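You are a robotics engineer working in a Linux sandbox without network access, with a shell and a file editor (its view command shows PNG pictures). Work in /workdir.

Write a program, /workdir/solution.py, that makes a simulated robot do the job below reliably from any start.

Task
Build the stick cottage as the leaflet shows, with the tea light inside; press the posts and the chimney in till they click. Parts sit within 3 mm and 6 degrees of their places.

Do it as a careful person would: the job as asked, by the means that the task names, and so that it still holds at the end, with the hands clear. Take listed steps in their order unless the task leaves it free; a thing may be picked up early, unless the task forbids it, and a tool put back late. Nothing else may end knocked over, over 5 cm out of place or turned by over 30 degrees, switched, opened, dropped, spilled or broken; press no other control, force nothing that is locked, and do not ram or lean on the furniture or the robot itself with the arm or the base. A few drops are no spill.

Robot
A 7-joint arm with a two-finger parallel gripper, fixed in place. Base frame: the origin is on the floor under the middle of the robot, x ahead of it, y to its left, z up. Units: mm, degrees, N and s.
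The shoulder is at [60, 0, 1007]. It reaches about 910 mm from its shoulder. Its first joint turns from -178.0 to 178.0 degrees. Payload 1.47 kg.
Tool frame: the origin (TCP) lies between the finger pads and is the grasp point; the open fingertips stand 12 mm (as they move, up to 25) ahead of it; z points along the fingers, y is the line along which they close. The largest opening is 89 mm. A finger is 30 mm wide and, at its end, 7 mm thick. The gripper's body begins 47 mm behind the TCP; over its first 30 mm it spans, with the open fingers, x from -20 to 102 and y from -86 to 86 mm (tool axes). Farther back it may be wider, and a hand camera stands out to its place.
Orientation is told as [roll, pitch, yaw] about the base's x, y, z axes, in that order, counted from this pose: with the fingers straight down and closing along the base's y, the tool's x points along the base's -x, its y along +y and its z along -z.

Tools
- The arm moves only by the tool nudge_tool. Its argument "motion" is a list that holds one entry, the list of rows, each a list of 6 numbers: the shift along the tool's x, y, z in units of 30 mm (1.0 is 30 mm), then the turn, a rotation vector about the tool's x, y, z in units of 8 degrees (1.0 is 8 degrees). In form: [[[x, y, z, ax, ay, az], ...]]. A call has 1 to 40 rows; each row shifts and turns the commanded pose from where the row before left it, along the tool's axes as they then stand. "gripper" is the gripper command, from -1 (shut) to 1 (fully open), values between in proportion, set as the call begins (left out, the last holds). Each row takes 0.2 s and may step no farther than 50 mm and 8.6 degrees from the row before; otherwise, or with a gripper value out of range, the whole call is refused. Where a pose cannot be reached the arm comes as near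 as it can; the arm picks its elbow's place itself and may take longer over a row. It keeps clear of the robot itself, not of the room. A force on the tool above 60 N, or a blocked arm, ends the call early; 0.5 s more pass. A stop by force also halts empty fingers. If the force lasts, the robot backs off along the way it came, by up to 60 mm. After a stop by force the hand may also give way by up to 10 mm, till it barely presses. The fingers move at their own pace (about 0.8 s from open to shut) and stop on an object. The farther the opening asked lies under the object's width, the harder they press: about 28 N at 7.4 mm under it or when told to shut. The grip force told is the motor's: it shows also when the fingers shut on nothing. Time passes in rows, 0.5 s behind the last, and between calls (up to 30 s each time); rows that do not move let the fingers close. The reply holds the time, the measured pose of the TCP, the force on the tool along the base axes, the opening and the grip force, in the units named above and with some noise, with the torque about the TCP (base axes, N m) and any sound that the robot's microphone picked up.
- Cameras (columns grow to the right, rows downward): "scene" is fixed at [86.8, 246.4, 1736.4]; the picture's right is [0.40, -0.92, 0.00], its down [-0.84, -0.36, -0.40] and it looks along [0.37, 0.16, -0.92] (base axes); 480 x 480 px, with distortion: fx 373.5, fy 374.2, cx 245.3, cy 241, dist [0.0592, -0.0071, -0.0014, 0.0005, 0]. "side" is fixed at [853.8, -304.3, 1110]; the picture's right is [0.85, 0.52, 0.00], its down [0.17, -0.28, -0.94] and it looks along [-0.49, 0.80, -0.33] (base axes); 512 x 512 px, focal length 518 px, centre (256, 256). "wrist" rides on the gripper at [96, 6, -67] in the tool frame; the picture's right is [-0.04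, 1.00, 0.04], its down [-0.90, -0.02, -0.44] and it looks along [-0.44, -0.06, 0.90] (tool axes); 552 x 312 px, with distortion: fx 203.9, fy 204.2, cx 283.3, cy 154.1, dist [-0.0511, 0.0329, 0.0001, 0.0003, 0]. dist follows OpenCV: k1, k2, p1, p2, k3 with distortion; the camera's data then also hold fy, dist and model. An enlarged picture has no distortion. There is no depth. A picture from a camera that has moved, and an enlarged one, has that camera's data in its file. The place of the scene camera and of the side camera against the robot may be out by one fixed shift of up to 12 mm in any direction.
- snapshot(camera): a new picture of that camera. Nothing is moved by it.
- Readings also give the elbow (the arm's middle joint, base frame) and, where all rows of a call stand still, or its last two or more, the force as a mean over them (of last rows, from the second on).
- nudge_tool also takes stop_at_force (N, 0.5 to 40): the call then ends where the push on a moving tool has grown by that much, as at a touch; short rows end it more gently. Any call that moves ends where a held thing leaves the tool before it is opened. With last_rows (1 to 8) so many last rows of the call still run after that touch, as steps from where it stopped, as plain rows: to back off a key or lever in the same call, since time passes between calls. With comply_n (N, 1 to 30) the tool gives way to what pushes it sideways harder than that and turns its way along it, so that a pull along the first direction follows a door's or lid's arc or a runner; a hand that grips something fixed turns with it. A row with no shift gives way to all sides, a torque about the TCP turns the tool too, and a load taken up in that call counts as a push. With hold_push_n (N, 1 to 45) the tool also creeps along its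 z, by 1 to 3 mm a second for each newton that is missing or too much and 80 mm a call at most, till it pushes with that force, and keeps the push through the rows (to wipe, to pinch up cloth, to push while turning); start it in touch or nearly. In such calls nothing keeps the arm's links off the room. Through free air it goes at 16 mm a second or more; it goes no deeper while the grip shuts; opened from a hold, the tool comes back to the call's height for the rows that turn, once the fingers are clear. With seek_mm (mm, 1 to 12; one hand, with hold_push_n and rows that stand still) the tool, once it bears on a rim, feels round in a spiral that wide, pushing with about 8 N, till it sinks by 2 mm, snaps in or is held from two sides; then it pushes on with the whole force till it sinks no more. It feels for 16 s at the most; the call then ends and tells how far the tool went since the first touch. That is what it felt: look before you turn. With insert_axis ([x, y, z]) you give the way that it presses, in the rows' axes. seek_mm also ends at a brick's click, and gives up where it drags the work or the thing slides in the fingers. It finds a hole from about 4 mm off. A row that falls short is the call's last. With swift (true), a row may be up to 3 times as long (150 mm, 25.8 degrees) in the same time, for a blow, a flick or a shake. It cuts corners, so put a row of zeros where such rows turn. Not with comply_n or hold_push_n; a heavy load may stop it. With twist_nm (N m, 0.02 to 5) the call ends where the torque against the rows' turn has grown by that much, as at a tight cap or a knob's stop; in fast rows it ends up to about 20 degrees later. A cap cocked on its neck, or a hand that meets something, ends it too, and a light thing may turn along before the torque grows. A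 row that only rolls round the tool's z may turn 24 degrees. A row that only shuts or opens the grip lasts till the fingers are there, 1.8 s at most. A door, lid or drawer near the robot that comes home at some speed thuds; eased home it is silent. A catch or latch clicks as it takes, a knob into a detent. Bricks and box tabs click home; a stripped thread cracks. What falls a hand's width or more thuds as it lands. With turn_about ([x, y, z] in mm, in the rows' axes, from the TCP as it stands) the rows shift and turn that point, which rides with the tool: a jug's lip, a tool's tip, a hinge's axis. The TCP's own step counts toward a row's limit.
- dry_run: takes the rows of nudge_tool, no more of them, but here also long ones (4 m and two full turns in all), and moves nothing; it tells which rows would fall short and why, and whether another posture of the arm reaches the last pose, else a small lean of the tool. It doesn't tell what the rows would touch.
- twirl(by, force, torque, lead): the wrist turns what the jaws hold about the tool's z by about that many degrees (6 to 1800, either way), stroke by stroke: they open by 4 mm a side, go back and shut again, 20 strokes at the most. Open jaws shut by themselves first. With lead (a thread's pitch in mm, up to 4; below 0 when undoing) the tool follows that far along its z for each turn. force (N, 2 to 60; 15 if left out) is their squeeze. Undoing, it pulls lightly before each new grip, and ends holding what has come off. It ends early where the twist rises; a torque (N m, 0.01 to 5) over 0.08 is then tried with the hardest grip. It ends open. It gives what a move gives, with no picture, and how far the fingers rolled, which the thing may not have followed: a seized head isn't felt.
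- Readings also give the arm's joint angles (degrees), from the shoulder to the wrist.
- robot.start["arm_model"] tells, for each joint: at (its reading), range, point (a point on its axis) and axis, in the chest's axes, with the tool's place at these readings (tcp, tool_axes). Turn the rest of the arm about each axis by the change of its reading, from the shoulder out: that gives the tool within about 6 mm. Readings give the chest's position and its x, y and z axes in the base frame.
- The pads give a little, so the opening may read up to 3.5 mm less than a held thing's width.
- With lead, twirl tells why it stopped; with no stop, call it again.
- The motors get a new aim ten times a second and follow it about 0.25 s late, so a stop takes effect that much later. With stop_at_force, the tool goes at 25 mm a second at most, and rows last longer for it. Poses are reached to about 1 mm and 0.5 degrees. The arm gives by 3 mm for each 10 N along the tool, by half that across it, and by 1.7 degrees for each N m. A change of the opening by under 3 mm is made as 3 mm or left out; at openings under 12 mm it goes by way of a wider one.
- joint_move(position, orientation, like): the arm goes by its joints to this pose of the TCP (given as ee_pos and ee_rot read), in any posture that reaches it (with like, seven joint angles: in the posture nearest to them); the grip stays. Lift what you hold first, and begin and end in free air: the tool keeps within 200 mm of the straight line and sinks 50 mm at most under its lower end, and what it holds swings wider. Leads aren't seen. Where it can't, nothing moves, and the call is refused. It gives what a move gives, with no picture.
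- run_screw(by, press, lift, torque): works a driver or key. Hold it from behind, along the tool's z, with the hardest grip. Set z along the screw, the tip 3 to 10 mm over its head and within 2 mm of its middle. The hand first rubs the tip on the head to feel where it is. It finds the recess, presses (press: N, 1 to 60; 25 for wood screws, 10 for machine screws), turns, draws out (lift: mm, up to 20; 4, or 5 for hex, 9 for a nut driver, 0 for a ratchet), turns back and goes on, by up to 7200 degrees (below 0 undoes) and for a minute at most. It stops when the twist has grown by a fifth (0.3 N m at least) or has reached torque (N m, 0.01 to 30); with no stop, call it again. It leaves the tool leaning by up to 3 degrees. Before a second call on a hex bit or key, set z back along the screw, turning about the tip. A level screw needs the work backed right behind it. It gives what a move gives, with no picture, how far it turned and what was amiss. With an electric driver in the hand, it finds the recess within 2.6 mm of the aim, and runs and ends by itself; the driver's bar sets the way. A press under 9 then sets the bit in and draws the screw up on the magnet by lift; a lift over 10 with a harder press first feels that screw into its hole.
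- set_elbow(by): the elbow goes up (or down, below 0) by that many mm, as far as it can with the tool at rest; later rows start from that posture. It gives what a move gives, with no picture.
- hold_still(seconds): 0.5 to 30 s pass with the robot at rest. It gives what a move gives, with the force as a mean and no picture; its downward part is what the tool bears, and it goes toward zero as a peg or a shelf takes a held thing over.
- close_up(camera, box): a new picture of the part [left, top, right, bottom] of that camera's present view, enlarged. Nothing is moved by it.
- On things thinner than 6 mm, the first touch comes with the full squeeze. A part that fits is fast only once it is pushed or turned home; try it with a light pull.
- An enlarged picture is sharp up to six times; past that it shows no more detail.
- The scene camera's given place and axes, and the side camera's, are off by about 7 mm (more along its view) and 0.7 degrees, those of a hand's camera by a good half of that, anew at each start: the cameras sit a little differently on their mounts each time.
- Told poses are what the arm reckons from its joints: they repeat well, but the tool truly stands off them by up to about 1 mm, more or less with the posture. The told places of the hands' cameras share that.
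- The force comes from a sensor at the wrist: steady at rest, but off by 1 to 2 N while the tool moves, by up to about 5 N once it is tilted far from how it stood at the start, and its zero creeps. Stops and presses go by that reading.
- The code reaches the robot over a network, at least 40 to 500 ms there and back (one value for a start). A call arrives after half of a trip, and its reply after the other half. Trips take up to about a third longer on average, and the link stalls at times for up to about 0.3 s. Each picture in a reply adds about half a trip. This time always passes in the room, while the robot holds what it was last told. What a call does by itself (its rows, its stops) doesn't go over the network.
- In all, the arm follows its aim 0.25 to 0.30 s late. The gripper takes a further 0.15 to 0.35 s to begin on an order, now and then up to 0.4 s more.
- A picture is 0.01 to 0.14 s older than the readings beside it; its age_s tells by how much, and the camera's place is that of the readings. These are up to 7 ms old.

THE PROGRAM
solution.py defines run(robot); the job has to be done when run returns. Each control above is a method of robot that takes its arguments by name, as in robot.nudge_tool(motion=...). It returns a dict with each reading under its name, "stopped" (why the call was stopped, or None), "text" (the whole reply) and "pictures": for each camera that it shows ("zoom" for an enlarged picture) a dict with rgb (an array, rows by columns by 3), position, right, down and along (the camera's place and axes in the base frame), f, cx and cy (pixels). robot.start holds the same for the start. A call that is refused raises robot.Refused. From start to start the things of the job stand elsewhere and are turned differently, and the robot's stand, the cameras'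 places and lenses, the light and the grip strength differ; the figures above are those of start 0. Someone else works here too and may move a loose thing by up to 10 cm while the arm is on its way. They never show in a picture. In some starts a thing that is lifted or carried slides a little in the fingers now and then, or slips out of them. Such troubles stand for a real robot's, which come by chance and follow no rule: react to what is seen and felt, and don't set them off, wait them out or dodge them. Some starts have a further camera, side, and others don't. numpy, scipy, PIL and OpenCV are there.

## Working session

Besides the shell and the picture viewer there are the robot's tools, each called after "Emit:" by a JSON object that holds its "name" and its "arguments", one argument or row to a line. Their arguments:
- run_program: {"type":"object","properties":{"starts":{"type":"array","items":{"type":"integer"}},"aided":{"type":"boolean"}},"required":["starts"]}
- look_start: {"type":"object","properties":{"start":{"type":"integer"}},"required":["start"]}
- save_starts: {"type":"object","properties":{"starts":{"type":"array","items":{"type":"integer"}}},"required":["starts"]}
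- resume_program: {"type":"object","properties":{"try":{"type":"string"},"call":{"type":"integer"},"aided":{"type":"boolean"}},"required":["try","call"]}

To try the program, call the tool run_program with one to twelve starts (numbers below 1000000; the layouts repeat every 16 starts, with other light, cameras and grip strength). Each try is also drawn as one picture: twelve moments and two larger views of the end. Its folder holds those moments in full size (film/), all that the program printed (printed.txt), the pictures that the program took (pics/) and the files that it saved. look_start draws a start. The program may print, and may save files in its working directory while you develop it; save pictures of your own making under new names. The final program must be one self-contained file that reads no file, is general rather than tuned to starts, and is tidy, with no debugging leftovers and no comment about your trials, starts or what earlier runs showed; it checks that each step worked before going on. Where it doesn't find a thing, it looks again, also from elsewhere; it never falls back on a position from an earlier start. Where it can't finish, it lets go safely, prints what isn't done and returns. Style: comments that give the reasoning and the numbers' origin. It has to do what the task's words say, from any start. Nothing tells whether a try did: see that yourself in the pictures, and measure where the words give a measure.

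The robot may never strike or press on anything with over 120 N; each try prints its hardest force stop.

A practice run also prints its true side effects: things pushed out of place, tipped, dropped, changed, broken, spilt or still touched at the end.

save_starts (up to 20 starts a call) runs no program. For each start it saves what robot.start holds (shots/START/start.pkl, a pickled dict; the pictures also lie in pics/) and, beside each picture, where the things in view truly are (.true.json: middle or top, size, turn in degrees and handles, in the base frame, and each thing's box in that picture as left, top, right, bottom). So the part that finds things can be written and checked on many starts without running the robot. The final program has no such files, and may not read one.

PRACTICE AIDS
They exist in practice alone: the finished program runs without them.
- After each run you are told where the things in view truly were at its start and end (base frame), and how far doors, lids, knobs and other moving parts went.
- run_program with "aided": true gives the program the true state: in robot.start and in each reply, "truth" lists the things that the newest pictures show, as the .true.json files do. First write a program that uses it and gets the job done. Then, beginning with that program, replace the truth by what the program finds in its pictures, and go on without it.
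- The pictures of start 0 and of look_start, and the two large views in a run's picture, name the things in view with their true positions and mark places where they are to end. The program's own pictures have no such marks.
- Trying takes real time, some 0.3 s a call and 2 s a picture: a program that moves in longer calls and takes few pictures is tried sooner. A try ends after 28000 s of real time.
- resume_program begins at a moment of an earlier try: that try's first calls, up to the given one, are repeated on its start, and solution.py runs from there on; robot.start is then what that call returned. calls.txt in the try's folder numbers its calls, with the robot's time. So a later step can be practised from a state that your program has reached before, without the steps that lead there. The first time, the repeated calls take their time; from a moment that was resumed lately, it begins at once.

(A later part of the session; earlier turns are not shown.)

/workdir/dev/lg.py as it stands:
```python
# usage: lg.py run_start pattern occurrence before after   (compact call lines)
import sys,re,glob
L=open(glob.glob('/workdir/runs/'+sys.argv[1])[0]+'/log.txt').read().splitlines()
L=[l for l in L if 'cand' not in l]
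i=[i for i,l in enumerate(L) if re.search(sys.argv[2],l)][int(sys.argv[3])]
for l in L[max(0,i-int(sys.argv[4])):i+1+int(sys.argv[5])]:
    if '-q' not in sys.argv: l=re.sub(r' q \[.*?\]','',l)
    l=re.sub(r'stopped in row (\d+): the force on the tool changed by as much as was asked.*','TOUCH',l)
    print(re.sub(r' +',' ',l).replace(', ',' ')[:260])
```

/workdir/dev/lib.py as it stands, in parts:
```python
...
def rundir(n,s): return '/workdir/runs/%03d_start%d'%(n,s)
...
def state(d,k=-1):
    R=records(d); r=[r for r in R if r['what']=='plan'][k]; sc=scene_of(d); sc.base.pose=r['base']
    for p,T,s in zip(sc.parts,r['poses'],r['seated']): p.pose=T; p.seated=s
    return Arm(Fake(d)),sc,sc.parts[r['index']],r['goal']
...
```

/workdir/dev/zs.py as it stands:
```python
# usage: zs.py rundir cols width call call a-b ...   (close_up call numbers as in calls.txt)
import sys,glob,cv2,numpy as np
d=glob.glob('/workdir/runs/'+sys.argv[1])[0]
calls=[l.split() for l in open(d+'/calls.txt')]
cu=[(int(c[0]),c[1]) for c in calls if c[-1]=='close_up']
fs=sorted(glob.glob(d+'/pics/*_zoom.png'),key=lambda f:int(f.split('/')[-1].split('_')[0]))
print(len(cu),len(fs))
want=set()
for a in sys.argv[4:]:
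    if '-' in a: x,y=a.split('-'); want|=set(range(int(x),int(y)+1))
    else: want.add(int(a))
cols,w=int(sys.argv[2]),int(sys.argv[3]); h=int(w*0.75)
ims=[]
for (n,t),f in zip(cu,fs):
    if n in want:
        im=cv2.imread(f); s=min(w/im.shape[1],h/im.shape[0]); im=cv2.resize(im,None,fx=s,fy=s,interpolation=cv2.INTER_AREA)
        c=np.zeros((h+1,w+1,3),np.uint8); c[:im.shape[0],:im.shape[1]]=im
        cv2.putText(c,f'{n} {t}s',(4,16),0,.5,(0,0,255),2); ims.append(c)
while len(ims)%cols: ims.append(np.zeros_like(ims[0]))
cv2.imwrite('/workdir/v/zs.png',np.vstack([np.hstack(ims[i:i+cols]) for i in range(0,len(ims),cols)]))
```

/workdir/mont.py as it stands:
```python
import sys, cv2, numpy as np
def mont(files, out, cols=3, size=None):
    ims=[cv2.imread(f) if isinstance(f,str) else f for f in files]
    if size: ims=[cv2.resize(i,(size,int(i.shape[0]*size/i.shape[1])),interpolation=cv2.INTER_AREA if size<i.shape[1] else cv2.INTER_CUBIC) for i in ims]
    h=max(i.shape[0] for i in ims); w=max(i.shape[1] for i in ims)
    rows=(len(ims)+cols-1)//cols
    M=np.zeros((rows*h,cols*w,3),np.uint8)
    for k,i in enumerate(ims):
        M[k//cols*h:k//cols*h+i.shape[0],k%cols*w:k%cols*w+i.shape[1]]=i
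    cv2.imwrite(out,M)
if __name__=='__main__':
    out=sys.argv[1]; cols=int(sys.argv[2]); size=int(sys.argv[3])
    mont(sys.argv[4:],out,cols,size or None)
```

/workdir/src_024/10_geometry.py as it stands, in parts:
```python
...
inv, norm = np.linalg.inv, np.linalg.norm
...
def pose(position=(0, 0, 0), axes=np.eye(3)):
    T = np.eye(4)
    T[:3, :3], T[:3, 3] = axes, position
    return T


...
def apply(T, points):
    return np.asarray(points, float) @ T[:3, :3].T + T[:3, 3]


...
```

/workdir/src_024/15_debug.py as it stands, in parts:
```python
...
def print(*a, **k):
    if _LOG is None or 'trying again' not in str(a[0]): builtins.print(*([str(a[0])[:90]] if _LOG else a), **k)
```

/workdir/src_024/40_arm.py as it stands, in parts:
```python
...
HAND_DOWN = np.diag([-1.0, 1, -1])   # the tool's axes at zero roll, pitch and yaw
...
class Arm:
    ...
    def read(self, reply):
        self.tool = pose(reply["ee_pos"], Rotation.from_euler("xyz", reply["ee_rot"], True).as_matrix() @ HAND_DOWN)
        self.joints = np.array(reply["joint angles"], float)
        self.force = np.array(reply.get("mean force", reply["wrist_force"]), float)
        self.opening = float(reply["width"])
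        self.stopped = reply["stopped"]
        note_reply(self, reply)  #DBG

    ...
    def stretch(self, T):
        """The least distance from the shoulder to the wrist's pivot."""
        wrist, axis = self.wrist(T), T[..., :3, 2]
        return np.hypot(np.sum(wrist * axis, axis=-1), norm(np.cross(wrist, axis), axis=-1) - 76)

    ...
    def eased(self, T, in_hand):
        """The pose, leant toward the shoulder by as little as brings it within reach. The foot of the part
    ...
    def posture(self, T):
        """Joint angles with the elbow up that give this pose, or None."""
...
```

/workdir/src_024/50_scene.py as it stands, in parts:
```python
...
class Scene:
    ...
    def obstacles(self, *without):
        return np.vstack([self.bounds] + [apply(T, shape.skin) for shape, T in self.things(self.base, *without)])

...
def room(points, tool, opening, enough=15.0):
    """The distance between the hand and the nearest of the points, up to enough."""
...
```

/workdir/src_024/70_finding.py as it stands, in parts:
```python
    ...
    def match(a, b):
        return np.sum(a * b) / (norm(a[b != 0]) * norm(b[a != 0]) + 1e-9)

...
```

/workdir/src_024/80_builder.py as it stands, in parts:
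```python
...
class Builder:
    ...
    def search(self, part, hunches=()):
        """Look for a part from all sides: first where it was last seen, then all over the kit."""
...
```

```bash
cd /workdir && grep -n "def holders_shape" -A22 src/20_models.py; grep -n "def panel_kind" -A22 src/25_kinds.py; grep -n "def panel_shape" -A18 src/20_models.py; cat > dev/jam.py <<'E'
import glob,re,numpy as np
for f in sorted(glob.glob('/workdir/runs/0*/log.txt')):
    L=open(f).read().splitlines()
    for i,l in enumerate(L):
        m=re.match(r'PLAN (plain wall|window panel|door panel) True (\S+) slant (\S+) (\S+) askew (\S+)',l)
        if m and L[i-1].startswith('STEP') and float(m[5])<4:
            seg=[]
            for k in L[i+1:i+60]:
                seg.append(k)
                if k.startswith(('host','MISHAP')): break
            calls=[re.search(r'\] \[(.*?)\] F \[(.*?)\] w (\S+) q \[(.*?)\]',k) for k in seg]
            calls=[c for c in calls if c]
            j=next((n for n,c in enumerate(calls) if n and float(c[3])<9 and 10<float(calls[n-1][3])<25),None)
            if j is None: continue
            c=calls[j]; q=eval(c[4]); F=np.array(c[2].split(),float)
            if float(m[5])>0 or q[3]<42:
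                print(f[14:26],m[1][:4],'sl %2.0f ask %s'%(float(m[3]),m[5][0]),'roll',eval(c[1])[0],'>',eval(calls[j+1][1])[0],'elb',q[3],'w',c[3][:3],calls[j+1][3][:3],'F %.1f'%np.linalg.norm(F[:2]),re.sub(' +',' ',seg[-1])[:18])
E
python3 dev/jam.py
```

```text
19:def holders_shape(scale):
20-    """The holders on the grey kit board (880 x 320 x 9). Origin: the middle of the board's top."""
21-    wood = [box(6, span, (0, 20)) + (x + end, y, 0) for x in (-350, -200) for y in (0, 110)
22-            for end in (-48, 48) for span in ((-9.6, -1.6), (1.6, 9.6))]
23-    wood += [box(12, 12, (0, 12)) + (x, -115, 0) for x in (-346, -284, -222, -160)]
24-    wood += [box(36, 9, (0, 10)) + (365, y, 0) for y in (-90, 10)]
25-    wood += [box(5, 30, (0, 6)) + (x, 20, 0) for x in (-100.5, 100.5)]
26-    wood += [box(30, 5, (0, 6)) + (0, y, 0) for y in (-95.5, 135.5)]
27-    wood.append(lathe((10, 0), (10, 12), sides=12) + (245, -105, 0))
28-    return Shape([("wood", corners) for corners in wood], scale=scale)
29-
30-
31-def post_shape(scale):
32-    """Origin: the shoulder above the tenon. A groove runs up each side and opens out at the top."""
33-    solids = [("wood", box(8, 8, (0, 78))),
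34-              ("wood", np.vstack([oblong(3.8, 3.8, -11), box(5, 5, (-8.6, 0))])),
35-              ("wood", lathe((2.6, 78), (1.8, 89), (0.9, 93), sides=10))]
36-    prong = np.vstack([box((1.5, 8), (1.5, 8), (78, 78)), box((3.8, 8), (3.8, 8), (84, 84))])
37-    groove = np.array([[8, -1.5, 4], [8, 1.5, 4], [8, 1.5, 78], [8, -1.5, 78]])
38-    quarters = [turn(0, 0, a) for a in (0, 90, 180, 270)]
39-    return Shape(solids + [("wood", apply(Q, prong)) for Q in quarters],
40-                 [("wood", apply(Q, groove)) for Q in quarters], scale)
41-
64:def panel_kind(colour):
65-    return Kind(colour, 2, rests=[ON_SIDE], steady=[], holders=[shift(x, y, 0) for x in (-200, -350) for y in (0, 110)],
66-                grips=[Grip((0, 0, 71), EY, 2.4, 10, 4, askew=24),   # over the window or door, where the faces are flat
67-                       *(Grip((36, 0, z), EY, 5.2, 8, 4, cost=15, askew=24) for z in (69, 10)),   # on a batten
68-                       *(Grip((x, 0, 39.6), UP, 79.2, 5, 1, cost=30 + x, askew=24)   # edge to edge
69-                         for x in (0, 20, 40))],
70-                entry=84, crown=(79.2, 0))
71-
72-
58:def panel_shape(colour, scale):
59-    """Origin: the middle of the lower edge. Six round-ended sticks and two battens; both faces are alike."""
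60-    solids = [(colour, stick(row)) for row in range(6)]
61-    solids += [(colour, box((x - 3, x + 3), 2.6, (1, 78.2))) for x in (-36, 36)]
62-    if colour == "yellow":
63-        solids.append(("brown", slab([(-15, 0), (15, 0)] + arc(0, 42, 15, 0), 6)))
64-    if colour == "teal":
65-        solids.append(("white", box(18.7, 2.2, (20.9, 58.3))))
66-    return Shape(solids, scale=scale)
67-
68-
69-def roof_shape(scale):
70-    """Origin: the middle of the underside; the ridge runs along y."""
71-    solids = [("wood", box(76, 70, (0, 3))), ("yellow", slab([(-75, 3), (75, 3), (0, 55.5)], 108)),
72-              ("brown", box(7, 56, (52, 71)))]
73-    slope = shift(76, 0, 3) @ turn(0, -55, 0) @ shift(1.1, 0, 0) @ turn(0, 0, 90)
74-    solids += [("red", apply(slope, stick(row)) * (side, 1, 1)) for row in range(7) for side in (-1, 1)]
75-    rims = [("wood", lathe((3, 3), sides=12) + (x, y, 0)) for x in (-60, 60) for y in (-60, 60)]
76-    return Shape(solids, rims + [("brown", lathe((3.3, 71), sides=12))], scale)
016_start101 plai sl  1 ask 0 roll -0.8 > -2.6 elb 41 w 1.9 1.9 F 0.7 MISHAP DROPPED
016_start101 wind sl 30 ask 0 roll 0.6 > 2.2 elb 36 w 4.1 4.1 F 0.7 host [-0.2 0.07 0.
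016_start102 wind sl 30 ask 3 roll 2.9 > 2.9 elb 43 w 4.0 4.0 F 0.4 host [-0.48 0.1 0.
017_start201 wind sl 30 ask 3 roll 4.0 > 5.4 elb 38 w 4.0 4.0 F 1.7 host [-0.18 0.28 -
017_start203 plai sl 15 ask 0 roll 0.0 > 2.2 elb 39 w 1.9 1.9 F 0.6 host [ 0.35 0.8 -0
017_start203 wind sl 45 ask 3 roll 3.3 > 3.4 elb 47 w 4.1 3.6 F 1.5 host [ 0.44 0.44 0
017_start207 wind sl 15 ask 3 roll 3.1 > 4.0 elb 45 w 3.5 3.5 F 0.5 host [ 1.02 0.46 -
018_start207 plai sl  0 ask 0 roll -0.6 > 1.0 elb 41 w 1.9 1.9 F 2.1 MISHAP DROPPED
018_start207 wind sl 15 ask 0 roll 1.6 > 3.6 elb 39 w 3.5 3.5 F 1.6 host [-0.82 0.51 -
019_start303 wind sl 15 ask 3 roll 3.1 > 4.2 elb 45 w 3.2 3.2 F 0.6 host [-0.36 0.74 -
020_start308 plai sl 16 ask 3 roll 3.1 > 4.9 elb 42 w 2.0 2.0 F 1.7 host [-0.47 -0.03 
020_start308 wind sl 45 ask 3 roll 3.2 > 4.7 elb 35 w 4.0 3.6 F 0.7 host [ 0.21 -0.04 
020_start309 plai sl  1 ask 0 roll 0.3 > 3.2 elb 37 w 2.1 2.1 F 0.9 host [ 0.05 -0.37 
020_start309 wind sl 30 ask 0 roll 0.9 > 2.4 elb 39 w 4.0 4.0 F 0.9 host [ 0.25 0.35 0
020_start310 wind sl 30 ask 3 roll 3.1 > 3.7 elb 43 w 4.0 3.6 F 0.8 host [ 0.15 -0.23 
020_start313 wind sl 30 ask 3 roll 4.2 > 5.6 elb 39 w 4.0 4.0 F 1.6 host [ 0.28 0.32 0
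020_start315 plai sl 15 ask 0 roll 0.3 > 1.8 elb 40 w 2.0 2.0 F 0.4 host [-0.01 0.46 -
020_start315 wind sl 30 ask 3 roll 4.2 > 5.7 elb 40 w 4.0 4.0 F 1.2 host [ 0.11 0.7 -0
023_start331 plai sl 15 ask 0 roll 0.2 > 2.1 elb 39 w 2.0 2.0 F 0.4 MISHAP DROPPED
023_start331 wind sl 30 ask 3 roll 4.1 > 5.2 elb 38 w 4.9 3.5 F 3.7 MISHAP stopped in 
023_start335 wind sl 15 ask 3 roll 2.9 > 4.8 elb 43 w 3.1 3.1 F 1.0 host [ 0.08 -0.32 
025_start404 plai sl 15 ask 3 roll 2.9 > 4.5 elb 42 w 2.2 2.2 F 1.8 host [ 0.02 -0.52 
025_start404 wind sl 45 ask 3 roll 3.8 > 3.4 elb 36 w 5.0 7.2 F 5.7 MISHAP the window 
025_start411 plai sl 15 ask 0 roll 0.2 > 2.1 elb 40 w 1.9 1.9 F 0.6 host [-0.75 1.05 -
025_start411 wind sl 30 ask 3 roll 3.3 > 5.1 elb 37 w 4.9 4.1 F 3.9 host [-2.07 -2.08 
```

```bash
cd /workdir && cat dev/lib.py; cat dev/plans.py; cat src/15_debug.py; cat dev/sm.py; cat dev/ed.py
```

```text
import glob,pickle,sys,os,time
sys.path.insert(0,'/workdir')
from mont import mont
for _f in sorted(glob.glob('/workdir/src/[1-8]*.py')): exec(compile(open(_f).read(),_f,'exec'))
np.set_printoptions(suppress=True,linewidth=200,precision=2)
def draw(view,things,others=(),k=2,im=None,all_edges=False,col=(255,0,0)):
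    if im is None: im=cv2.resize(np.clip(view.rgb(),0,255).astype(np.uint8)[...,::-1],None,fx=k,fy=k,interpolation=cv2.INTER_CUBIC)
    for i,(sh,T) in enumerate(things):
        o=outline(view,sh,T,list(others)+things[:i]+things[i+1:],spacing=3)
        for p in view.project(apply(T,o.points)):
            q=(p+.5)*k-.5; cv2.circle(im,(int(round(q[0])),int(round(q[1]))),1 if k>1 else 0,col,-1)
    return im
def records(d):
    out=[]
    with open(d+'/log.pkl','rb') as f:
        while True:
            try: out.append(pickle.load(f))
            except EOFError: break
    if int(d.split('/')[-1][:3])<=17:
        O=[0,1,2,3,4,5,11,12,6,7,8,9,10]
        for r in out:
            for k in ('poses','seated'):
                if k in r: r[k]=[r[k][i] for i in O]
            if 'index' in r: r['index']=O.index(r['index'])
    return out
def view_of(r,C=None,B=None):
    p=dict(r['pic']); p['rgb']=cv2.imdecode(p['rgb'],1)
    v=View(p,r['C'] if C is None else C,r.get('B',1.0) if B is None else B,[(finger_shape(round(r['w'])),r['tool'])]); v.raw=p['rgb']; v.tool=r['tool']; v.truth=r.get('truth'); v.w=r['w']
    return v
def rundir(n,s): return '/workdir/runs/%03d_start%d'%(n,s)
def pics(d): return [r for r in records(d) if r['what']=='pic']
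def scene_of(d):
    R=records(d); r=[r for r in R if r['what']=='scene'][0]; sc=Scene(r['base'],r['scale'])
    if os.path.exists(d+'/leaflet.pkl'): sc.leaflet=pickle.load(open(d+'/leaflet.pkl','rb'))
    for r in R:
        if 'leaflet' in r: sc.leaflet=r['leaflet']
    return sc
def truths(P):
    out={}
    for p in P:
        for t in p.get('truth') or []:
            k=[k for k in out if k[0]==t['name'] and norm(np.subtract(k[1],t['centre']))<4]
            if not k: out[(t['name'],tuple(t['centre']))]=t
    return list(out.values())
TN={'roof':'stick roof','plain wall':'plain wall panel','window panel':'window panel','door panel':'door panel','chimney':'chimney','tea light':'battery tea light','post':'grooved post','fence':'picket fence'}
def versus(part,T,TT):
    c=apply(T,part.shape.middle); t=min([t for t in TT if t['name']==TN[part.name]],key=lambda t:norm(c-t['centre']))
    per=360/part.kind.folds
    return c-t['centre'],(heading(T[:3,0])-t['yaw']+per/2)%per-per/2,angle(T[:3,2],UP),t['tilt']
def set_truth(sc,TT):
    used=[]
    for part in sc.parts:
        t=[t for t in TT if t['name']==TN[part.name] and t not in used][0]; used.append(t); part.pose=pose(t['centre'])@turn(0,0,t['yaw'])@pose(-part.shape.middle)
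class Fake:
    class Refused(Exception): pass
    def __init__(s,d):
        r=[r for r in records(d) if r['what']=='scene'][0]; s.start=dict(r['start'],pictures={'wrist':r['lens']})
def state(d,k=-1):
    R=records(d); r=[r for r in R if r['what']=='plan'][k]; sc=scene_of(d); sc.base.pose=r['base']
    for p,T,s in zip(sc.parts,r['poses'],r['seated']): p.pose=T; p.seated=s
    return Arm(Fake(d)),sc,sc.parts[r['index']],r['goal']
def holds_of(d):
    R=records(d); P=[r for r in R if r['what']=='pic']
    return [(r,P[r['at']-1]) for r in R if r['what']=='hold']
import sys; sys.path.insert(0,'/workdir/dev')
from lib import *
def seats(sc):
    s=sc.scale; B=lambda x,y,z=0,yaw=0: sc.base.pose@shift(x*s,y*s,z*s)@turn(0,0,yaw)
    return [('post',B(*a)) for a in SOCKETS]+[('tea light',B(0,28,-8)),('plain wall',B(0,88)),('window panel',B(60,28,0,90)),('window panel',B(-60,28,0,90)),('door panel',B(0,-32)),('roof',B(0,28,83.5)),('chimney',B(0,28,154))]+[('fence',B(*a,-12)) for a in SLOTS]
def load(a):
    n,s=map(int,a.split(':')); d=rundir(n,s); sc=scene_of(d)
    for p,T in zip(sc.parts,pickle.load(open('/workdir/st/%d_%d.pkl'%(n,s),'rb'))): p.pose=T
    return Arm(Fake(d)),sc
def tell(pl,a,b): return 'NONE' if pl is None else 'c%.0f %.0f/%.0f'%(pl.cost,slant(a@pl.taking),slant(b@pl.spin@pl.hold))+(' s%.0f'%pl.short if pl.short else '')+(' k%.0f'%gap(pl.taking,pl.hold)[1] if gap(pl.taking,pl.hold)[1]>1 else '')+(' END' if pl.width>50 else '')
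def full(P,T,seat,depth=0):
    md=P.part.kind.entry-6; pl=P.plan(T,seat,md); o=tell(pl,T,seat); c=pl.cost if pl else np.inf
    if c>EASY and (dt:=P.detour(T,seat,md,c)): o+=' D '+tell(dt[1],T,dt[0])+' > '+tell(P.plan(dt[0],seat,md),dt[0],seat)
    if o=='NONE':
        o+=' '+why(P,T)
        if depth<2 and (dr:=P.shove()): P.part.pose=pose(dr[1])@T; o+=' DRAG %s sl%.0f -> '%(dr[1][:2].round(),slant(dr[0]))+full(P,P.part.pose,seat,depth+1)
    return o
def why(P,T):
    costs,widths,askews,takings,holdings=holds(P.part,P.scene.scale); picks=(levelled(P.part,T)@P.spins)@takings[:,None]
    a=(slant(picks)<80)&(np.abs(picks[...,2,1])<.68); b=P.possible(picks,widths,80,62); idx=np.argwhere(b); idx=idx[::len(idx)//3000+1]
    c=[(i,j) for i,j in idx if P.berth(picks[i,j],widths[i],9)]; d=[(i,j) for i,j in c if room(P.part.shape.skin,holdings[i],widths[i]+8,2)>=1]
    e=[(i,j) for i,j in d[::len(d)//60+1] if P.posture(picks[i,j],holdings[i],20) is not None]
    return 'ang %d reach %d berth %d self %d post %d %s'%(a.sum(),b.sum(),len(c),len(d),len(e),sorted({(int(widths[i]),int(slant(picks[i,j])//15*15)) for i,j in e}))
if __name__=='__main__':
  for a in sys.argv[1:]:
    arm,sc=load(a); out=[]
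    for name,seat in seats(sc):
        p=min([p for p in sc.parts if p.name==name and not p.seated],key=lambda p:gap(p.pose,seat)[0]); t0=time.time(); P=Planner(arm,sc,p)
        o=full(P,p.pose,seat)
        if o[0]=='N' or int(o.split()[0][1:])>15: out.append('%s %s'%(name[:2],o)+(' %.0fs'%(time.time()-t0) if time.time()-t0>2 else ''))
        p.pose=seat; p.seated=True
    print(a,'|'.join(out),flush=True)
import time, pickle, traceback
np.set_printoptions(suppress=True, linewidth=250, precision=2)
_LOG = None
_N = [0, time.time()]
def note(*a):
    if _LOG is None:
        if globals().get('VERBOSE'): print(*a)
    else:
        _LOG.write(' '.join(('%.2f' % x) if isinstance(x, float) else str(x) for x in a) + '\n'); _LOG.flush()
_USUAL = {'stopped','text','time_s','ee_pos','ee_rot','wrist_force','ft_torque','width','gripper_force','joint angles','elbow',"joints allow a turn about the tool's z of",'chest position','chest axes','truth','pictures','mean force','arm_model'}
def note_reply(arm, r):
    note('      .%d t%.0f/%.0f' % (getattr(arm.robot,'n',0), r['time_s'], time.time() - _N[1]), r['ee_pos'], r['ee_rot'], 'F', arm.force.round(1), 'w', r['width'], 'q', [int(v) for v in r['joint angles']], (r['stopped'] or '')[:150], {k: v for k, v in r.items() if k not in _USUAL and not k.startswith('stopped')} or '')
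def note_picture(arm, r):
    p = dict(r['pictures']['zoom'])
    if _LOG is not None:
        p['rgb'] = cv2.imencode('.jpg', np.ascontiguousarray(p['rgb']), [1, 97, cv2.IMWRITE_JPEG_SAMPLING_FACTOR, cv2.IMWRITE_JPEG_SAMPLING_FACTOR_444])[1]
        keep('pic', n=_N[0], pic=p, tool=arm.tool, w=arm.opening, C=arm.correction, B=arm.balance, truth=r.get('truth'))
        note('      pic', _N[0]); _N[0] += 1
def keep(what, **k):
    if _LOG is not None:
        with open('log.pkl', 'ab') as f: pickle.dump(dict(k, what=what, at=_N[0]), f)
class Counted:
    def __init__(s, r):
        global _LOG
        _LOG = open('log.txt', 'w')
        s._r = r; s.n = 0; s.start = r.start; s.Refused = r.Refused
    def __getattr__(s, k):
        s.n += 1
        return getattr(s._r, k)


import builtins
def print(*a, **k):
    if _LOG is None or 'trying again' not in str(a[0]): builtins.print(*([str(a[0])[:90]] if _LOG else a), **k)
# summary of a run: mishaps and final truth against the seats
import sys; sys.path.insert(0,'/workdir/dev')
from lib import *
import re
SE={'grooved post':[(x,y,41,0,90) for x,y in SOCKETS],'battery tea light':[(0,28,10.5,0,1)],'plain wall panel':[(0,88,39.6,0,180)],'window panel':[(x,28,39.6,90,180) for x in(-60,60)],'door panel':[(0,-32,39.6,0,180)],'stick roof':[(0,28,119.5,0,180)],'chimney':[(0,28,162.5,0,1)],'picket fence':[(x,y,11.5,0,180) for x,y in SLOTS]}
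for d in sorted(glob.glob('/workdir/runs/%03d_start*'%int(sys.argv[1])),key=lambda d:int(d.split('start')[1])):
    s=int(d.split('start')[1])
    if len(sys.argv)>2 and str(s) not in sys.argv[2:]: continue
    if not os.path.exists(d+'/log.txt'): continue
    L=open(d+'/log.txt').read().splitlines(); out=[]; step=''
    for l in L:
        m=re.match(r' +\.(\d+) t(\d+)',l)
        if m: call,t=m.groups()
        if l.startswith('STEP'): step=l[5:9]
        if l.startswith('MISHAP') and ('left the tool' in l or 'DROPPED' in l): out.append('%s@%s:%s'%(step,call,'DROP' if 'DROPPED' in l else 'SLIP'))
        elif l.startswith('MISHAP'): out.append('%s@%s:%s'%(step,call,l[7:75]))
        if l.startswith('SLID') and not (out and out[-1].startswith(step+'@'+call)): out.append('%s@%s:SLID'%(step,call))
        if l.startswith('PLAN') and ' False ' in l: out.append(step+':detour')
        if l.startswith('lowered') and float(l.replace('[',' ').replace(']',' ').split()[3])>3.5: out.append('%s@%s:rim'%(step,call))
        if l.startswith('searched'): out.append('s%s'%re.search(r'-?\d\.\d\d',l).group())
        if 'heard' in l and 'snap' not in l and 'thud' not in l: out.append('%s@%s:%s'%(step,call,l[l.index('heard')+8:]))
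        if re.match(r'\w*\.?\w*(Error|Hopeless|NoWay|Mishap|Refused)',l): out.append('!! '+l[:110])
    res=''
    try:
        R=records(d); P=[r for r in R if r['what']=='pic']; sc=scene_of(d); TT=P[-1]['truth']
        if TT:
            b=[t for t in TT if t['name']=='garden baseboard']; B=sc.base.pose.copy()
            if b: res='creep %.1f '%norm(b[0]['centre'][:2]-B[:2,3]); B[:2,3]=b[0]['centre'][:2]
            e=[(min(norm(apply(B,np.array(q[:3])*sc.scale)-t['centre']) for q in SE[t['name']]),t['tilt'],t['name']) for t in TT if t['name'] in SE]
            res+='n%d worst %.1f %s tilt %d'%(len(e),max(e)[0],max(e)[2][-5:],max(x[1] for x in e))
    except Exception as ex: res=repr(ex)[:40]
    print('%d(L%d) t%s snaps %d %s %s|'%(s,s%16,t,sum('snap' in l for l in L),'BUILT' if 'is built' in open(d+'/printed.txt').read() else 'FAIL',res),'; '.join(out)[:1500])
def _p(f): return '/workdir/'+(f if f.endswith('.py') else 'src/%s.py'%f)
def sub(f,a,b,c=1):
    f=_p(f); t=open(f).read(); assert a in t,(f,a); open(f,'w').write(t.replace(a,b,c))
def cut(f,a,b,new):
    f=_p(f); t=open(f).read(); i=t.index(a); j=len(t) if b is None else t.index(b,i+1); open(f,'w').write(t[:i]+new+t[j:])
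```

```bash
cd /workdir && export OMP_NUM_THREADS=1 OPENBLAS_NUM_THREADS=1; cat > /tmp/a.py <<'E'
import sys; sys.path.insert(0,'/workdir/dev')
from lib import *
arm,sc,part,goal=state(rundir(25,404)); part.pose=None
def P(p,r): return pose(p,Rotation.from_euler('xyz',r,True).as_matrix()@HAND_DOWN)
for T in (P([32.1,691.1,853.1],[51.3,7.5,-92.4]),P([75.8,692.5,819.2],[52.1,5.6,-94.7]),P([117.8,692.4,767.7],[53.0,5.9,-95.2])):
    print('kit',apply(inv(sc.kit),T[:3,3]),apply(inv(sc.kit)@T,(0,0,-290)),'room',room(sc.bounds,T,14,100),room(sc.obstacles(),T,14,100),'stretch',arm.stretch(T),arm.posture(arm.eased(T,None)))
print(arm.shoulder, apply(inv(sc.kit),arm.shoulder))
E
python3 /tmp/a.py; python3 dev/zs.py 024_start404 6 300 400-470 | head -3; awk '$2>560 && $2<700' runs/024_start404/calls.txt | awk '{printf "%s:%s ",$1,substr($4,1,1)}'; python3 dev/sm.py 25
```

```text
kit [-428.77  -94.96  121.86] [-593.85 -251.64  301.58] room 0.0 0.0 stretch 639.858663674285 [107.99  68.96   0.    39.31 -49.46  89.5   32.69]
kit [-396.15  -65.84   87.97] [-573.06 -212.07  265.22] room 8.24801799821953 8.24801799821953 stretch 642.8189352998653 [104.39  73.31   0.    36.9  -49.99  88.56  31.89]
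kit [-363.88  -38.94   36.47] [-544.02 -185.66  210.04] room 34.46366174937945 8.952798988099579 stretch 639.2596597394322 [100.78  76.3    0.    39.9  -52.24  83.08  35.06]
[  60.1     0.01 1007.  ] [  36.19 -607.08  275.54]
168 168
404:s 405:d 406:n 407:c 408:c 409:c 410:c 411:d 412:d 413:d 414:n 415:j 416:d 417:d 418:d 419:d 420:d 421:n 422:c 423:n 424:n 425:c 426:n 427:n 428:d 429:n 430:c 431:n 432:c 433:n 434:n 435:n 436:n 437:n 438:c 439:n 440:c 441:s 442:d 443:n 444:n 445:c 446:d 447:n 448:c 449:d 450:d 451:s 452:d 453:n 454:c 455:n 456:n 457:c 458:n 459:n 460:d 461:n 462:c 463:n 464:c 465:n 466:n 467:n 468:n 469:n 470:c 471:n 472:c 473:d 474:d 402(L2) t977 snaps 5 BUILT creep 0.9 n13 worst 1.9 light tilt 0| post@151:SLID; post@160:rim; post@171:the post isn't where it was; s0.85; post@305:SLIP; s0.92; post:detour; wind@453:SLID; wind@480:SLID; roof@522:SLIP; s0.82; chim:detour; chim@593:SLIP; s0.90
404(L4) t829 snaps 4 FAIL creep 4.3 n13 worst 435.8 imney tilt 85| post@135:SLID; wind@323:the window panel isn't where it was; s0.71; wind:detour; wind:detour; wind@389:SLID; wind@415:SLID; wind@436:left its place: plain wall; s0.72; door@490:the door panel isn't where it was; s0.75; door@531:the arm fell short of its aim; door@536:the door panel isn't where it was; s0.00; s0.00; s0.00; s0.00; s0.00; s0.00; s0.00; s0.00; s0.00; s0.00; s0.00; s0.00; s0.00; s0.00
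411(L11) t911 snaps 5 BUILT creep 2.0 n13 worst 2.1 light tilt 0| wind@345:rim; door@361:the door panel isn't where it was; s0.69; door:detour; door@444:left its place: tea light; s0.68; fenc@573:SLID
```

View /workdir/runs/025_start404/film.png

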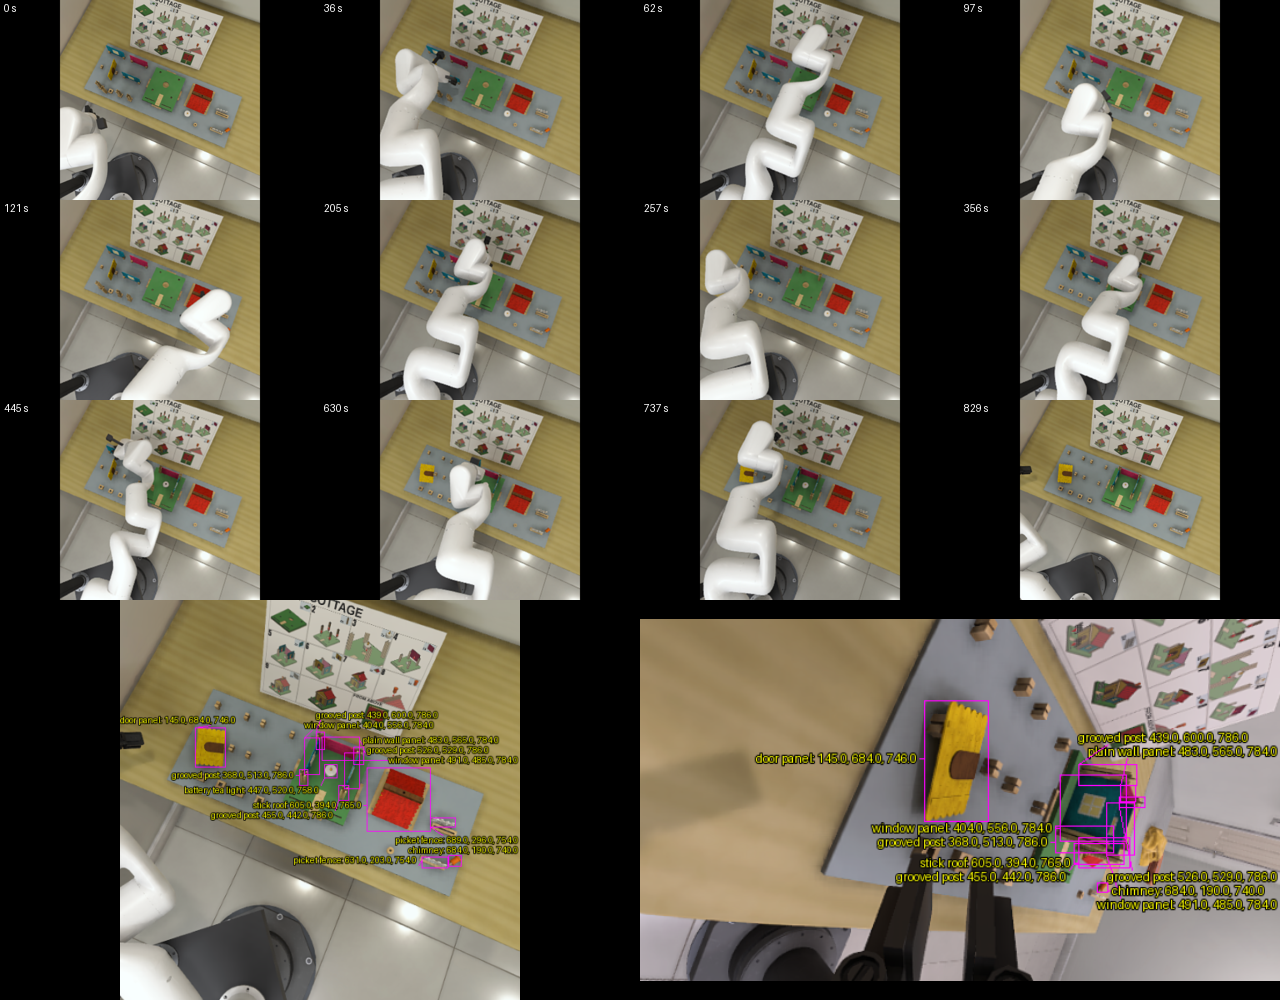

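```bash
cd /workdir && export OMP_NUM_THREADS=1 OPENBLAS_NUM_THREADS=1; awk '$1>515 && $1<625' runs/024_start402/calls.txt | awk '{printf "%s:%s@%d ",$1,substr($4,1,1),$2}'; echo; python3 dev/zs.py 024_start402 6 300 520-620; python3 dev/lg.py 025_start402 "STEP chim" 0 0 75 -q | grep -v "evidence\|pic \|shown" | cut -c1-210 | head -48
```

```text
516:n@682 517:d@682 518:n@686 519:c@686 520:n@688 521:c@688 522:n@690 523:n@692 524:n@694 525:c@694 526:n@696 527:c@696 528:d@697 529:n@702 530:c@702 531:d@702 532:n@710 533:c@710 534:d@717 535:d@717 536:d@717 537:n@722 538:c@722 539:n@723 540:n@726 541:c@726 542:n@728 543:n@730 544:s@731 545:d@732 546:n@738 547:c@738 548:n@741 549:c@741 550:n@742 551:n@744 552:n@746 553:n@748 554:c@748 555:n@750 556:c@750 557:d@751 558:d@751 559:s@752 560:d@752 561:n@753 562:n@762 563:c@762 564:n@763 565:n@765 566:n@767 567:d@767 568:d@767 569:s@769 570:d@769 571:n@772 572:c@772 573:n@773 574:n@776 575:c@776 576:n@778 577:n@780 578:d@780 579:n@786 580:c@786 581:n@788 582:c@788 583:n@790 584:n@791 585:n@793 586:n@794 587:n@796 588:n@797 589:n@798 590:n@799 591:n@801 592:c@801 593:n@803 594:c@803 595:d@804 596:n@808 597:c@808 598:d@808 599:n@812 600:c@812 601:d@816 602:d@816 603:s@817 604:d@817 605:n@826 606:c@826 607:n@827 608:n@830 609:c@830 610:n@832 611:n@834 612:s@835 613:d@836 614:n@844 615:c@844 616:n@846 617:c@846 618:n@847 619:n@849 620:n@850 621:n@851 622:n@853 623:n@854 624:n@856 
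213 213
STEP chimney
PLAN chimney False 63.03 slant 29.70 65.00 askew 0.00 short 0 w 15.10
 dry: would fall short: row 1 (row 1: joint 2 7 at its end (1 is at the shoulder); short by 102.0 mm and 73.0 degrees; another posture of the arm reaches the last pose)
 dry: would fall short: row 1 (row 1: joint 1 5 at its end (1 is at the shoulder); short by 227.0 mm and 56.0 degrees; another posture of the arm reaches the last pose)
 .583 t788/747 [311.7 192.7 920.6] [26.3 34.8 -19.5] F [-0.5 -1.3 0.4] w 88.80 q [23 -18 -11 149 39 69 -161] {'out of reach approached as far as the arm can': 'row 1'}
 .585 t797/752 [415.8 77.9 819.3] [0.2 -29.7 132.8] F [-0.2 -0.8 0.5] w 33.20 q [4 9 -3 132 25 61 30] 
confirm [-0.37 -0.17 -0.23 0.22 0.02 -0.06]
 .587 t798/753 [415.1 76.9 802.5] [0.2 -29.7 132.3] F [-0.3 -0.9 0.4] w 33.20 q [4 11 -3 133 26 59 29] 
 .588 t800/754 [415.0 76.2 763.3] [-0.2 -30.0 132.5] F [-0.2 -1. 0.5] w 33.20 q [3 17 -3 133 28 54 26] 
confirm [-0.01 0.12 -0.04 0.02 -0.02 -0.14]
 .590 t803/757 [415.1 76.2 763.7] [-0.2 -30.1 133.0] F [-0.3 -0.9 1.1] w 15.10 q [3 17 -3 133 28 54 25] 
 .591 t805/759 [415.3 76.6 793.1] [-0.2 -30.0 133.0] F [-0.3 -0.8 0. ] w 15.10 q [3 13 -3 133 26 58 28] 
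 .593 t812/765 [-45.5 571.7 801.8] [-0.4 64.9 -171.5] F [-0.4 -1. 1.8] w 0.00 q [106 57 22 77 -72 98 141] stopped in row 29: the held thing left the tool; the commanded pose is now the measured one 
MISHAP stopped in row 29: the held thing left the tool; the commanded pose is now the measured one
 .594 t813/766 [-45.5 571.8 801.8] [-0.1 64.8 -171.3] F [-0.7 -1.2 1.6] w 0.00 q [106 57 22 77 -72 98 141] 
 .595 t815/767 [-45.2 571.0 857.0] [-0.1 64.8 -171.3] F [-0.7 -1. 1.4] w 0.00 q [105 50 23 79 -70 100 138] 
 .596 t816/767 [-45.2 571.0 856.9] [-0.1 64.8 -171.3] F [-0.6 -1.2 1.4] w 0.00 q [105 50 23 79 -70 100 138] {'out of reach approached as far as the arm can': 'row 1'}
 .598 t818/768 [-45.1 571.5 945.1] [0.0 64.7 -171.2] F [-0.8 -1.4 1.9] w 0.00 q [103 43 27 78 -70 105 131] 
 .599 t821/770 [23.7 616.4 944.4] [0.1 -7.1 -145.9] F [-0. -0.3 0.5] w 88.80 q [58 45 54 71 -29 82 74] 
 .604 t824/773 [23.6 615.6 943.9] [-0.1 -7.0 -145.9] F [ 0. -0.7 0.5] w 88.80 q [73 36 26 73 -9 77 64] {'out of reach approached as far as the arm can': 'row 1'}
 .606 t828/775 [16.3 523.3 944.7] [0.1 -7.3 129.1] F [ 0.2 -0.4 0.4] w 88.80 q [76 7 17 113 2 53 143] 
 .612 t834/780 [-126.6 453.8 898.8] [-28.0 38.9 -178.6] F [-0.6 -0.9 1.3] w 88.80 q [65 27 72 122 -75 81 163] 
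 .617 t836/783 [-126.7 453.7 899.1] [-28.0 38.9 -178.6] F [-0.9 -1.2 1.4] w 88.80 q [67 25 70 122 -73 79 162] {'out of reach approached as far as the arm can': 'row 1'}
 .619 t840/785 [-160.3 546.6 921.8] [30.0 12.8 -90.6] F [-0.4 -0.7 1.1] w 88.80 q [81 50 67 82 -70 98 65] 
searched chimney 0.90 [-53.62 548.12 750.96]
PLAN chimney True 38.90 slant 39.65 45.06 askew 0.00 short 0 w 17.93
 .626 t845/792 [-160.1 546.1 922.2] [30.0 12.8 -90.7] F [-0.2 -0.5 1.3] w 88.80 q [102 33 29 85 -46 81 57] {'out of reach approached as far as the arm can': 'row 1'}
 .628 t849/795 [-60.8 532.5 828.6] [-0.3 39.5 -113.7] F [-0.9 -0.9 1. ] w 35.70 q [87 17 19 127 -86 29 115] 
confirm [-0.01 0.2 0.02 0.06 -0.02 -0.18]
 .630 t850/796 [-60.5 532.9 814.8] [0.2 39.8 -113.9] F [-0.8 -1.1 0.7] w 35.70 q [88 20 19 126 -89 30 118] 
 .631 t853/798 [-60.5 533.2 773.4] [0.2 39.8 -113.9] F [-1. -1.1 0.9] w 35.70 q [89 26 18 124 -97 31 126] 
confirm [ 0.03 -0.03 -0.18 0.08 -0.04 -0.02]
 .633 t855/801 [-60.4 533.1 773.5] [-0.3 39.5 -114.2] F [-0.9 -1. 0.9] w 18.50 q [89 26 18 124 -97 30 126] 
 .634 t858/803 [-60.5 532.4 803.3] [-0.3 39.5 -114.2] F [-0.5 -1.1 0.6] w 18.50 q [87 21 19 126 -91 30 121] 
 .636 t864/808 [270.3 462.8 959.8] [0.4 -45.3 -36.1] F [-0. -0.5 1.1] w 18.50 q [70 23 15 94 -43 91 -47] 
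hold [ 0. 0.06 0. -0.39 -0. 0.44]
 .638 t866/811 [270.5 461.1 946.2] [-0.2 -44.9 -35.7] F [ 0. -0.4 1.3] w 18.50 q [70 23 15 95 -43 90 -47] 
host [ 0.73 -0.44 0. 0. 0. 0. ] 0.17
 .640 t868/813 [270.5 462.1 939.9] [-0.7 -45.2 -35.4] F [-0. -0.4 1. ] w 18.50 q [70 24 15 95 -43 90 -46] 
 .641 t870/816 [270.5 462.3 931.9] [-0.7 -45.3 -35.3] F [ 0. -0.4 2.2] w 18.50 q [70 25 15 95 -43 89 -46] TOUCH
 .642 t871/818 [270.5 462.4 931.7] [-0.6 -45.4 -35.4] F [-0.4 -1. 5. ] w 18.50 q [70 25 15 95 -43 89 -46] 
 .643 t872/821 [270.6 462.3 931.7] [-0.7 -45.2 -35.4] F [-0.5 -0.4 8.1] w 18.50 q [70 25 15 95 -43 89 -46] 
 .644 t873/823 [270.7 462.3 931.9] [-1.0 -45.0 -35.2] F [ 0.3 -0.3 2.1] w 18.50 q [70 25 15 95 -43 89 -46] 
lowered [0.1 0.44 3.03]
 .645 t875/825 [270.6 462.5 931.8] [-0.9 -45.2 -35.3] F [-0.1 -0.8 5.1] w 18.50 q [70 25 15 95 -43 89 -46] 
 .646 t876/828 [270.7 462.3 931.6] [-0.2 -44.9 -35.9] F [-0.9 -1.5 11.8] w 18.50 q [70 25 15 96 -43 89 -45] 
```

View /workdir/v/zs.png

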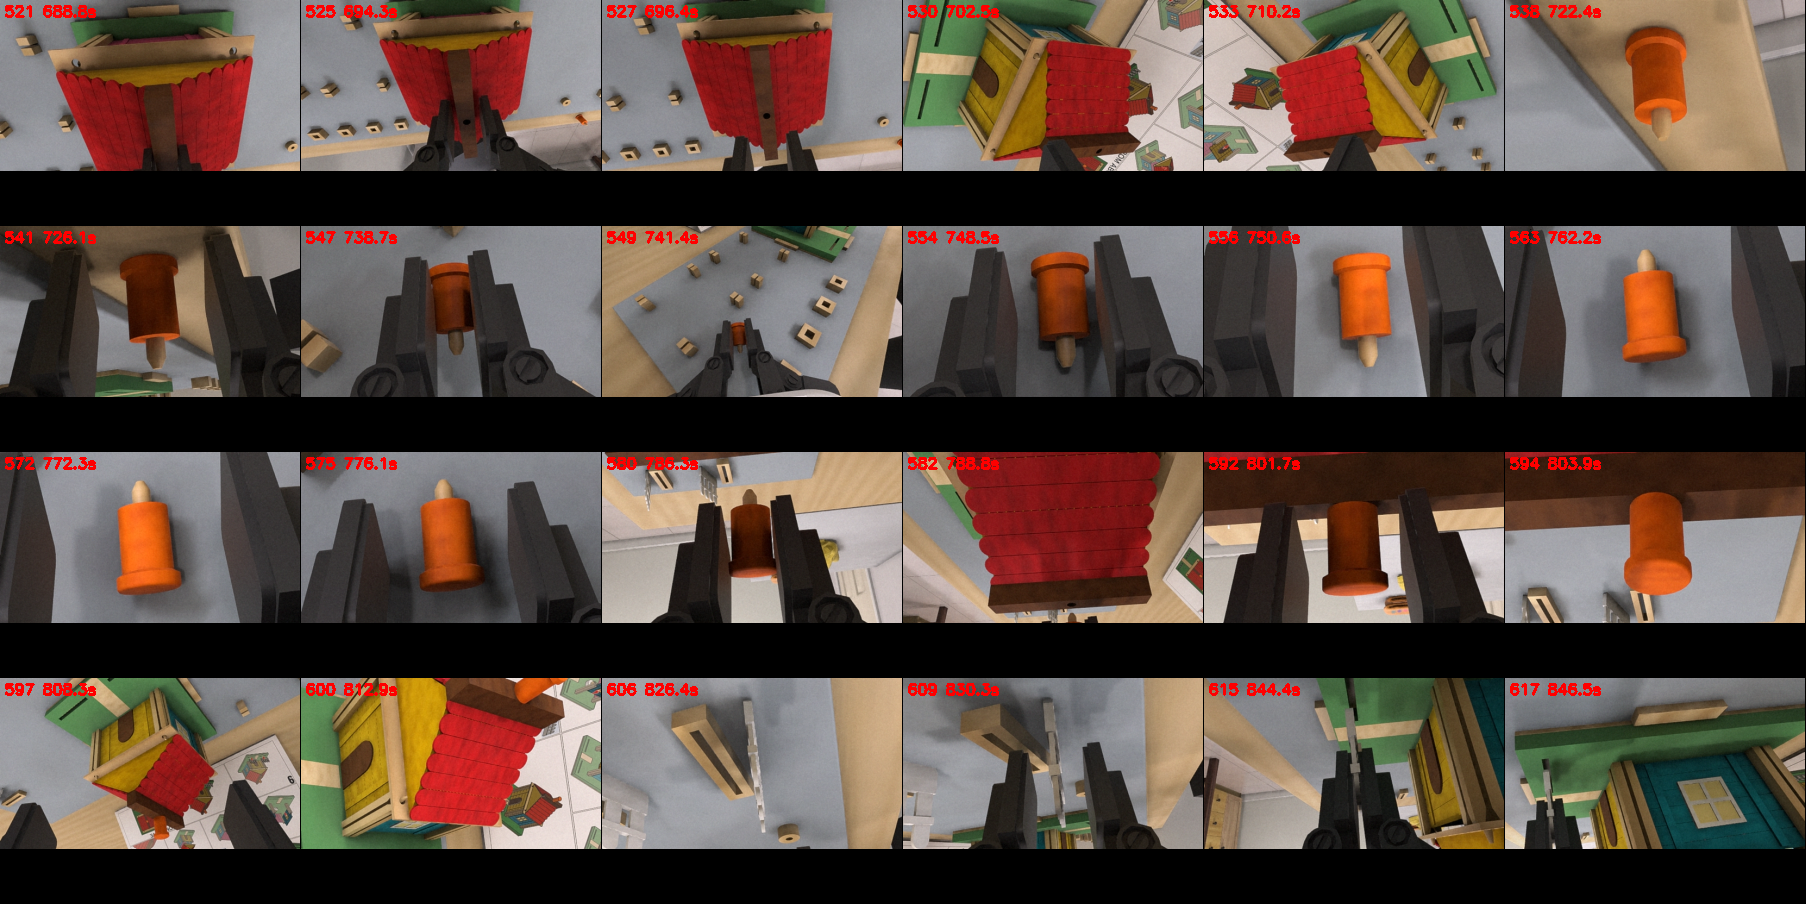

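```bash
cd /workdir && export OMP_NUM_THREADS=1 OPENBLAS_NUM_THREADS=1; sed -n 1,40p src/80_builder.py; cat src/90_run.py; grep -n "bounds\|backed_off\|HOVER" src/*.py | grep -v "^src/80"
```

```text
# ----------------------------------------------------------------------------
# Building: find a part, take it, set it in, see that it sits.
# ----------------------------------------------------------------------------

HOVER = 55   # from this far back the fingertips clear a post's pin, and the camera sees a whole panel


class Builder:
    def __init__(self, arm, scene):
        self.arm, self.scene, self.pilot = arm, scene, Pilot(arm, scene)
        self.used = {}        # for each step that is done, its part
        self.shunned = []     # tool poses that led nowhere in the present step
        self.grasped = None   # how the held part lay in the tool frame when the fingers closed

    # Seeing ------------------------------------------------------------------

    def on_kit(self, x, y):
        return apply(self.scene.kit, np.array([x, y, 30]) * self.scene.scale)

    def survey(self):
        """Find all parts before touching any, so that the hand knows what to keep clear of."""
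        scene = self.scene
        places = [self.on_kit(-300, -10), self.on_kit(0, -70), self.on_kit(320, -20)]   # left, front and right
        views = [view for place in places for view in self.pilot.look_round(place, 330)]
        find_leaflet(views, scene)
        for part in scene.parts:
            part.pose, quality = spot(part, views, scene, scene.kit[:3, 3], 620, scene.free_holders(part))
            note('spotted', part.name, float(quality))  #DBG
            if quality < SURE:
                part.lose()
        for part in scene.parts:
            if part.pose is None:
                self.search(part)

    def search(self, part, hunches=()):
        """Look for a part from all sides: first where it was last seen, then all over the kit."""
        places = [self.on_kit(x, y) for x in (-380, -190, 0, 190, 380) for y in (-110, 70)]
        if part.last_seen is not None:
            last = np.r_[apply(part.last_seen, part.shape.middle)[:2], places[0][2]]
            places = [last] + sorted(places, key=lambda place: norm(place - last))
# ----------------------------------------------------------------------------
# The job.
# ----------------------------------------------------------------------------


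@dataclass(frozen=True)
class Step:
    number: int   # on the leaflet
    part: str
    place: tuple  # of the part's origin on its host
    yaw: float = 0.0
    host: str = "baseboard"

    def __str__(self):
        return f"step {self.number} ({self.part})"


# The leaflet's first step, the baseboard, lies ready.
STEPS = [*(Step(2, "post", (*at, 0)) for at in SOCKETS),
         Step(3, "tea light", (*RECESS, -8)),
         Step(4, "plain wall", (0, 88, 0)),
         *(Step(5, "window panel", (x, 28, 0), yaw=90) for x in (60, -60)),
         Step(6, "door panel", (0, -32, 0)),
         Step(7, "roof", (*RECESS, 83.5)),
         Step(8, "chimney", (0, 0, 70.5), host="roof"),
         *(Step(9, "fence", (*at, -12)) for at in SLOTS)]


def run(robot):
    robot = Counted(robot)  #DBG
    arm, builder = Arm(robot), None
    try:
        builder = Builder(arm, calibrate(arm, find_baseboard(arm)))
        keep('scene', base=builder.scene.base.pose, scale=builder.scene.scale, start={k: v for k, v in robot.start.items() if k != 'pictures'}, lens=dict(arm.lens))  #DBG
        builder.build()
        arm.enlarge()  #DBG
        print("The cottage is built.")
    except (Mishap, Hopeless) as trouble:
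        note(traceback.format_exc())  #DBG
        if builder is not None:
            with suppress(Mishap):
                builder.recover()
        print(f"Stopped: {trouble}. Not done: {', '.join(map(str, builder.to_do() if builder else STEPS))}.")
    except Exception: note(traceback.format_exc())  #DBG
src/50_scene.py:47:    def bounds(self):
src/50_scene.py:95:        return np.vstack([self.bounds] + [apply(T, shape.skin) for shape, T in self.things(self.base, *without)])
src/75_planning.py:26:def backed_off(tool, distance):
src/75_planning.py:115:                free = min(room(near, backed_off(tool, d), opening, 8) for d in (0, 10, 20, 35, 55, 80))
```

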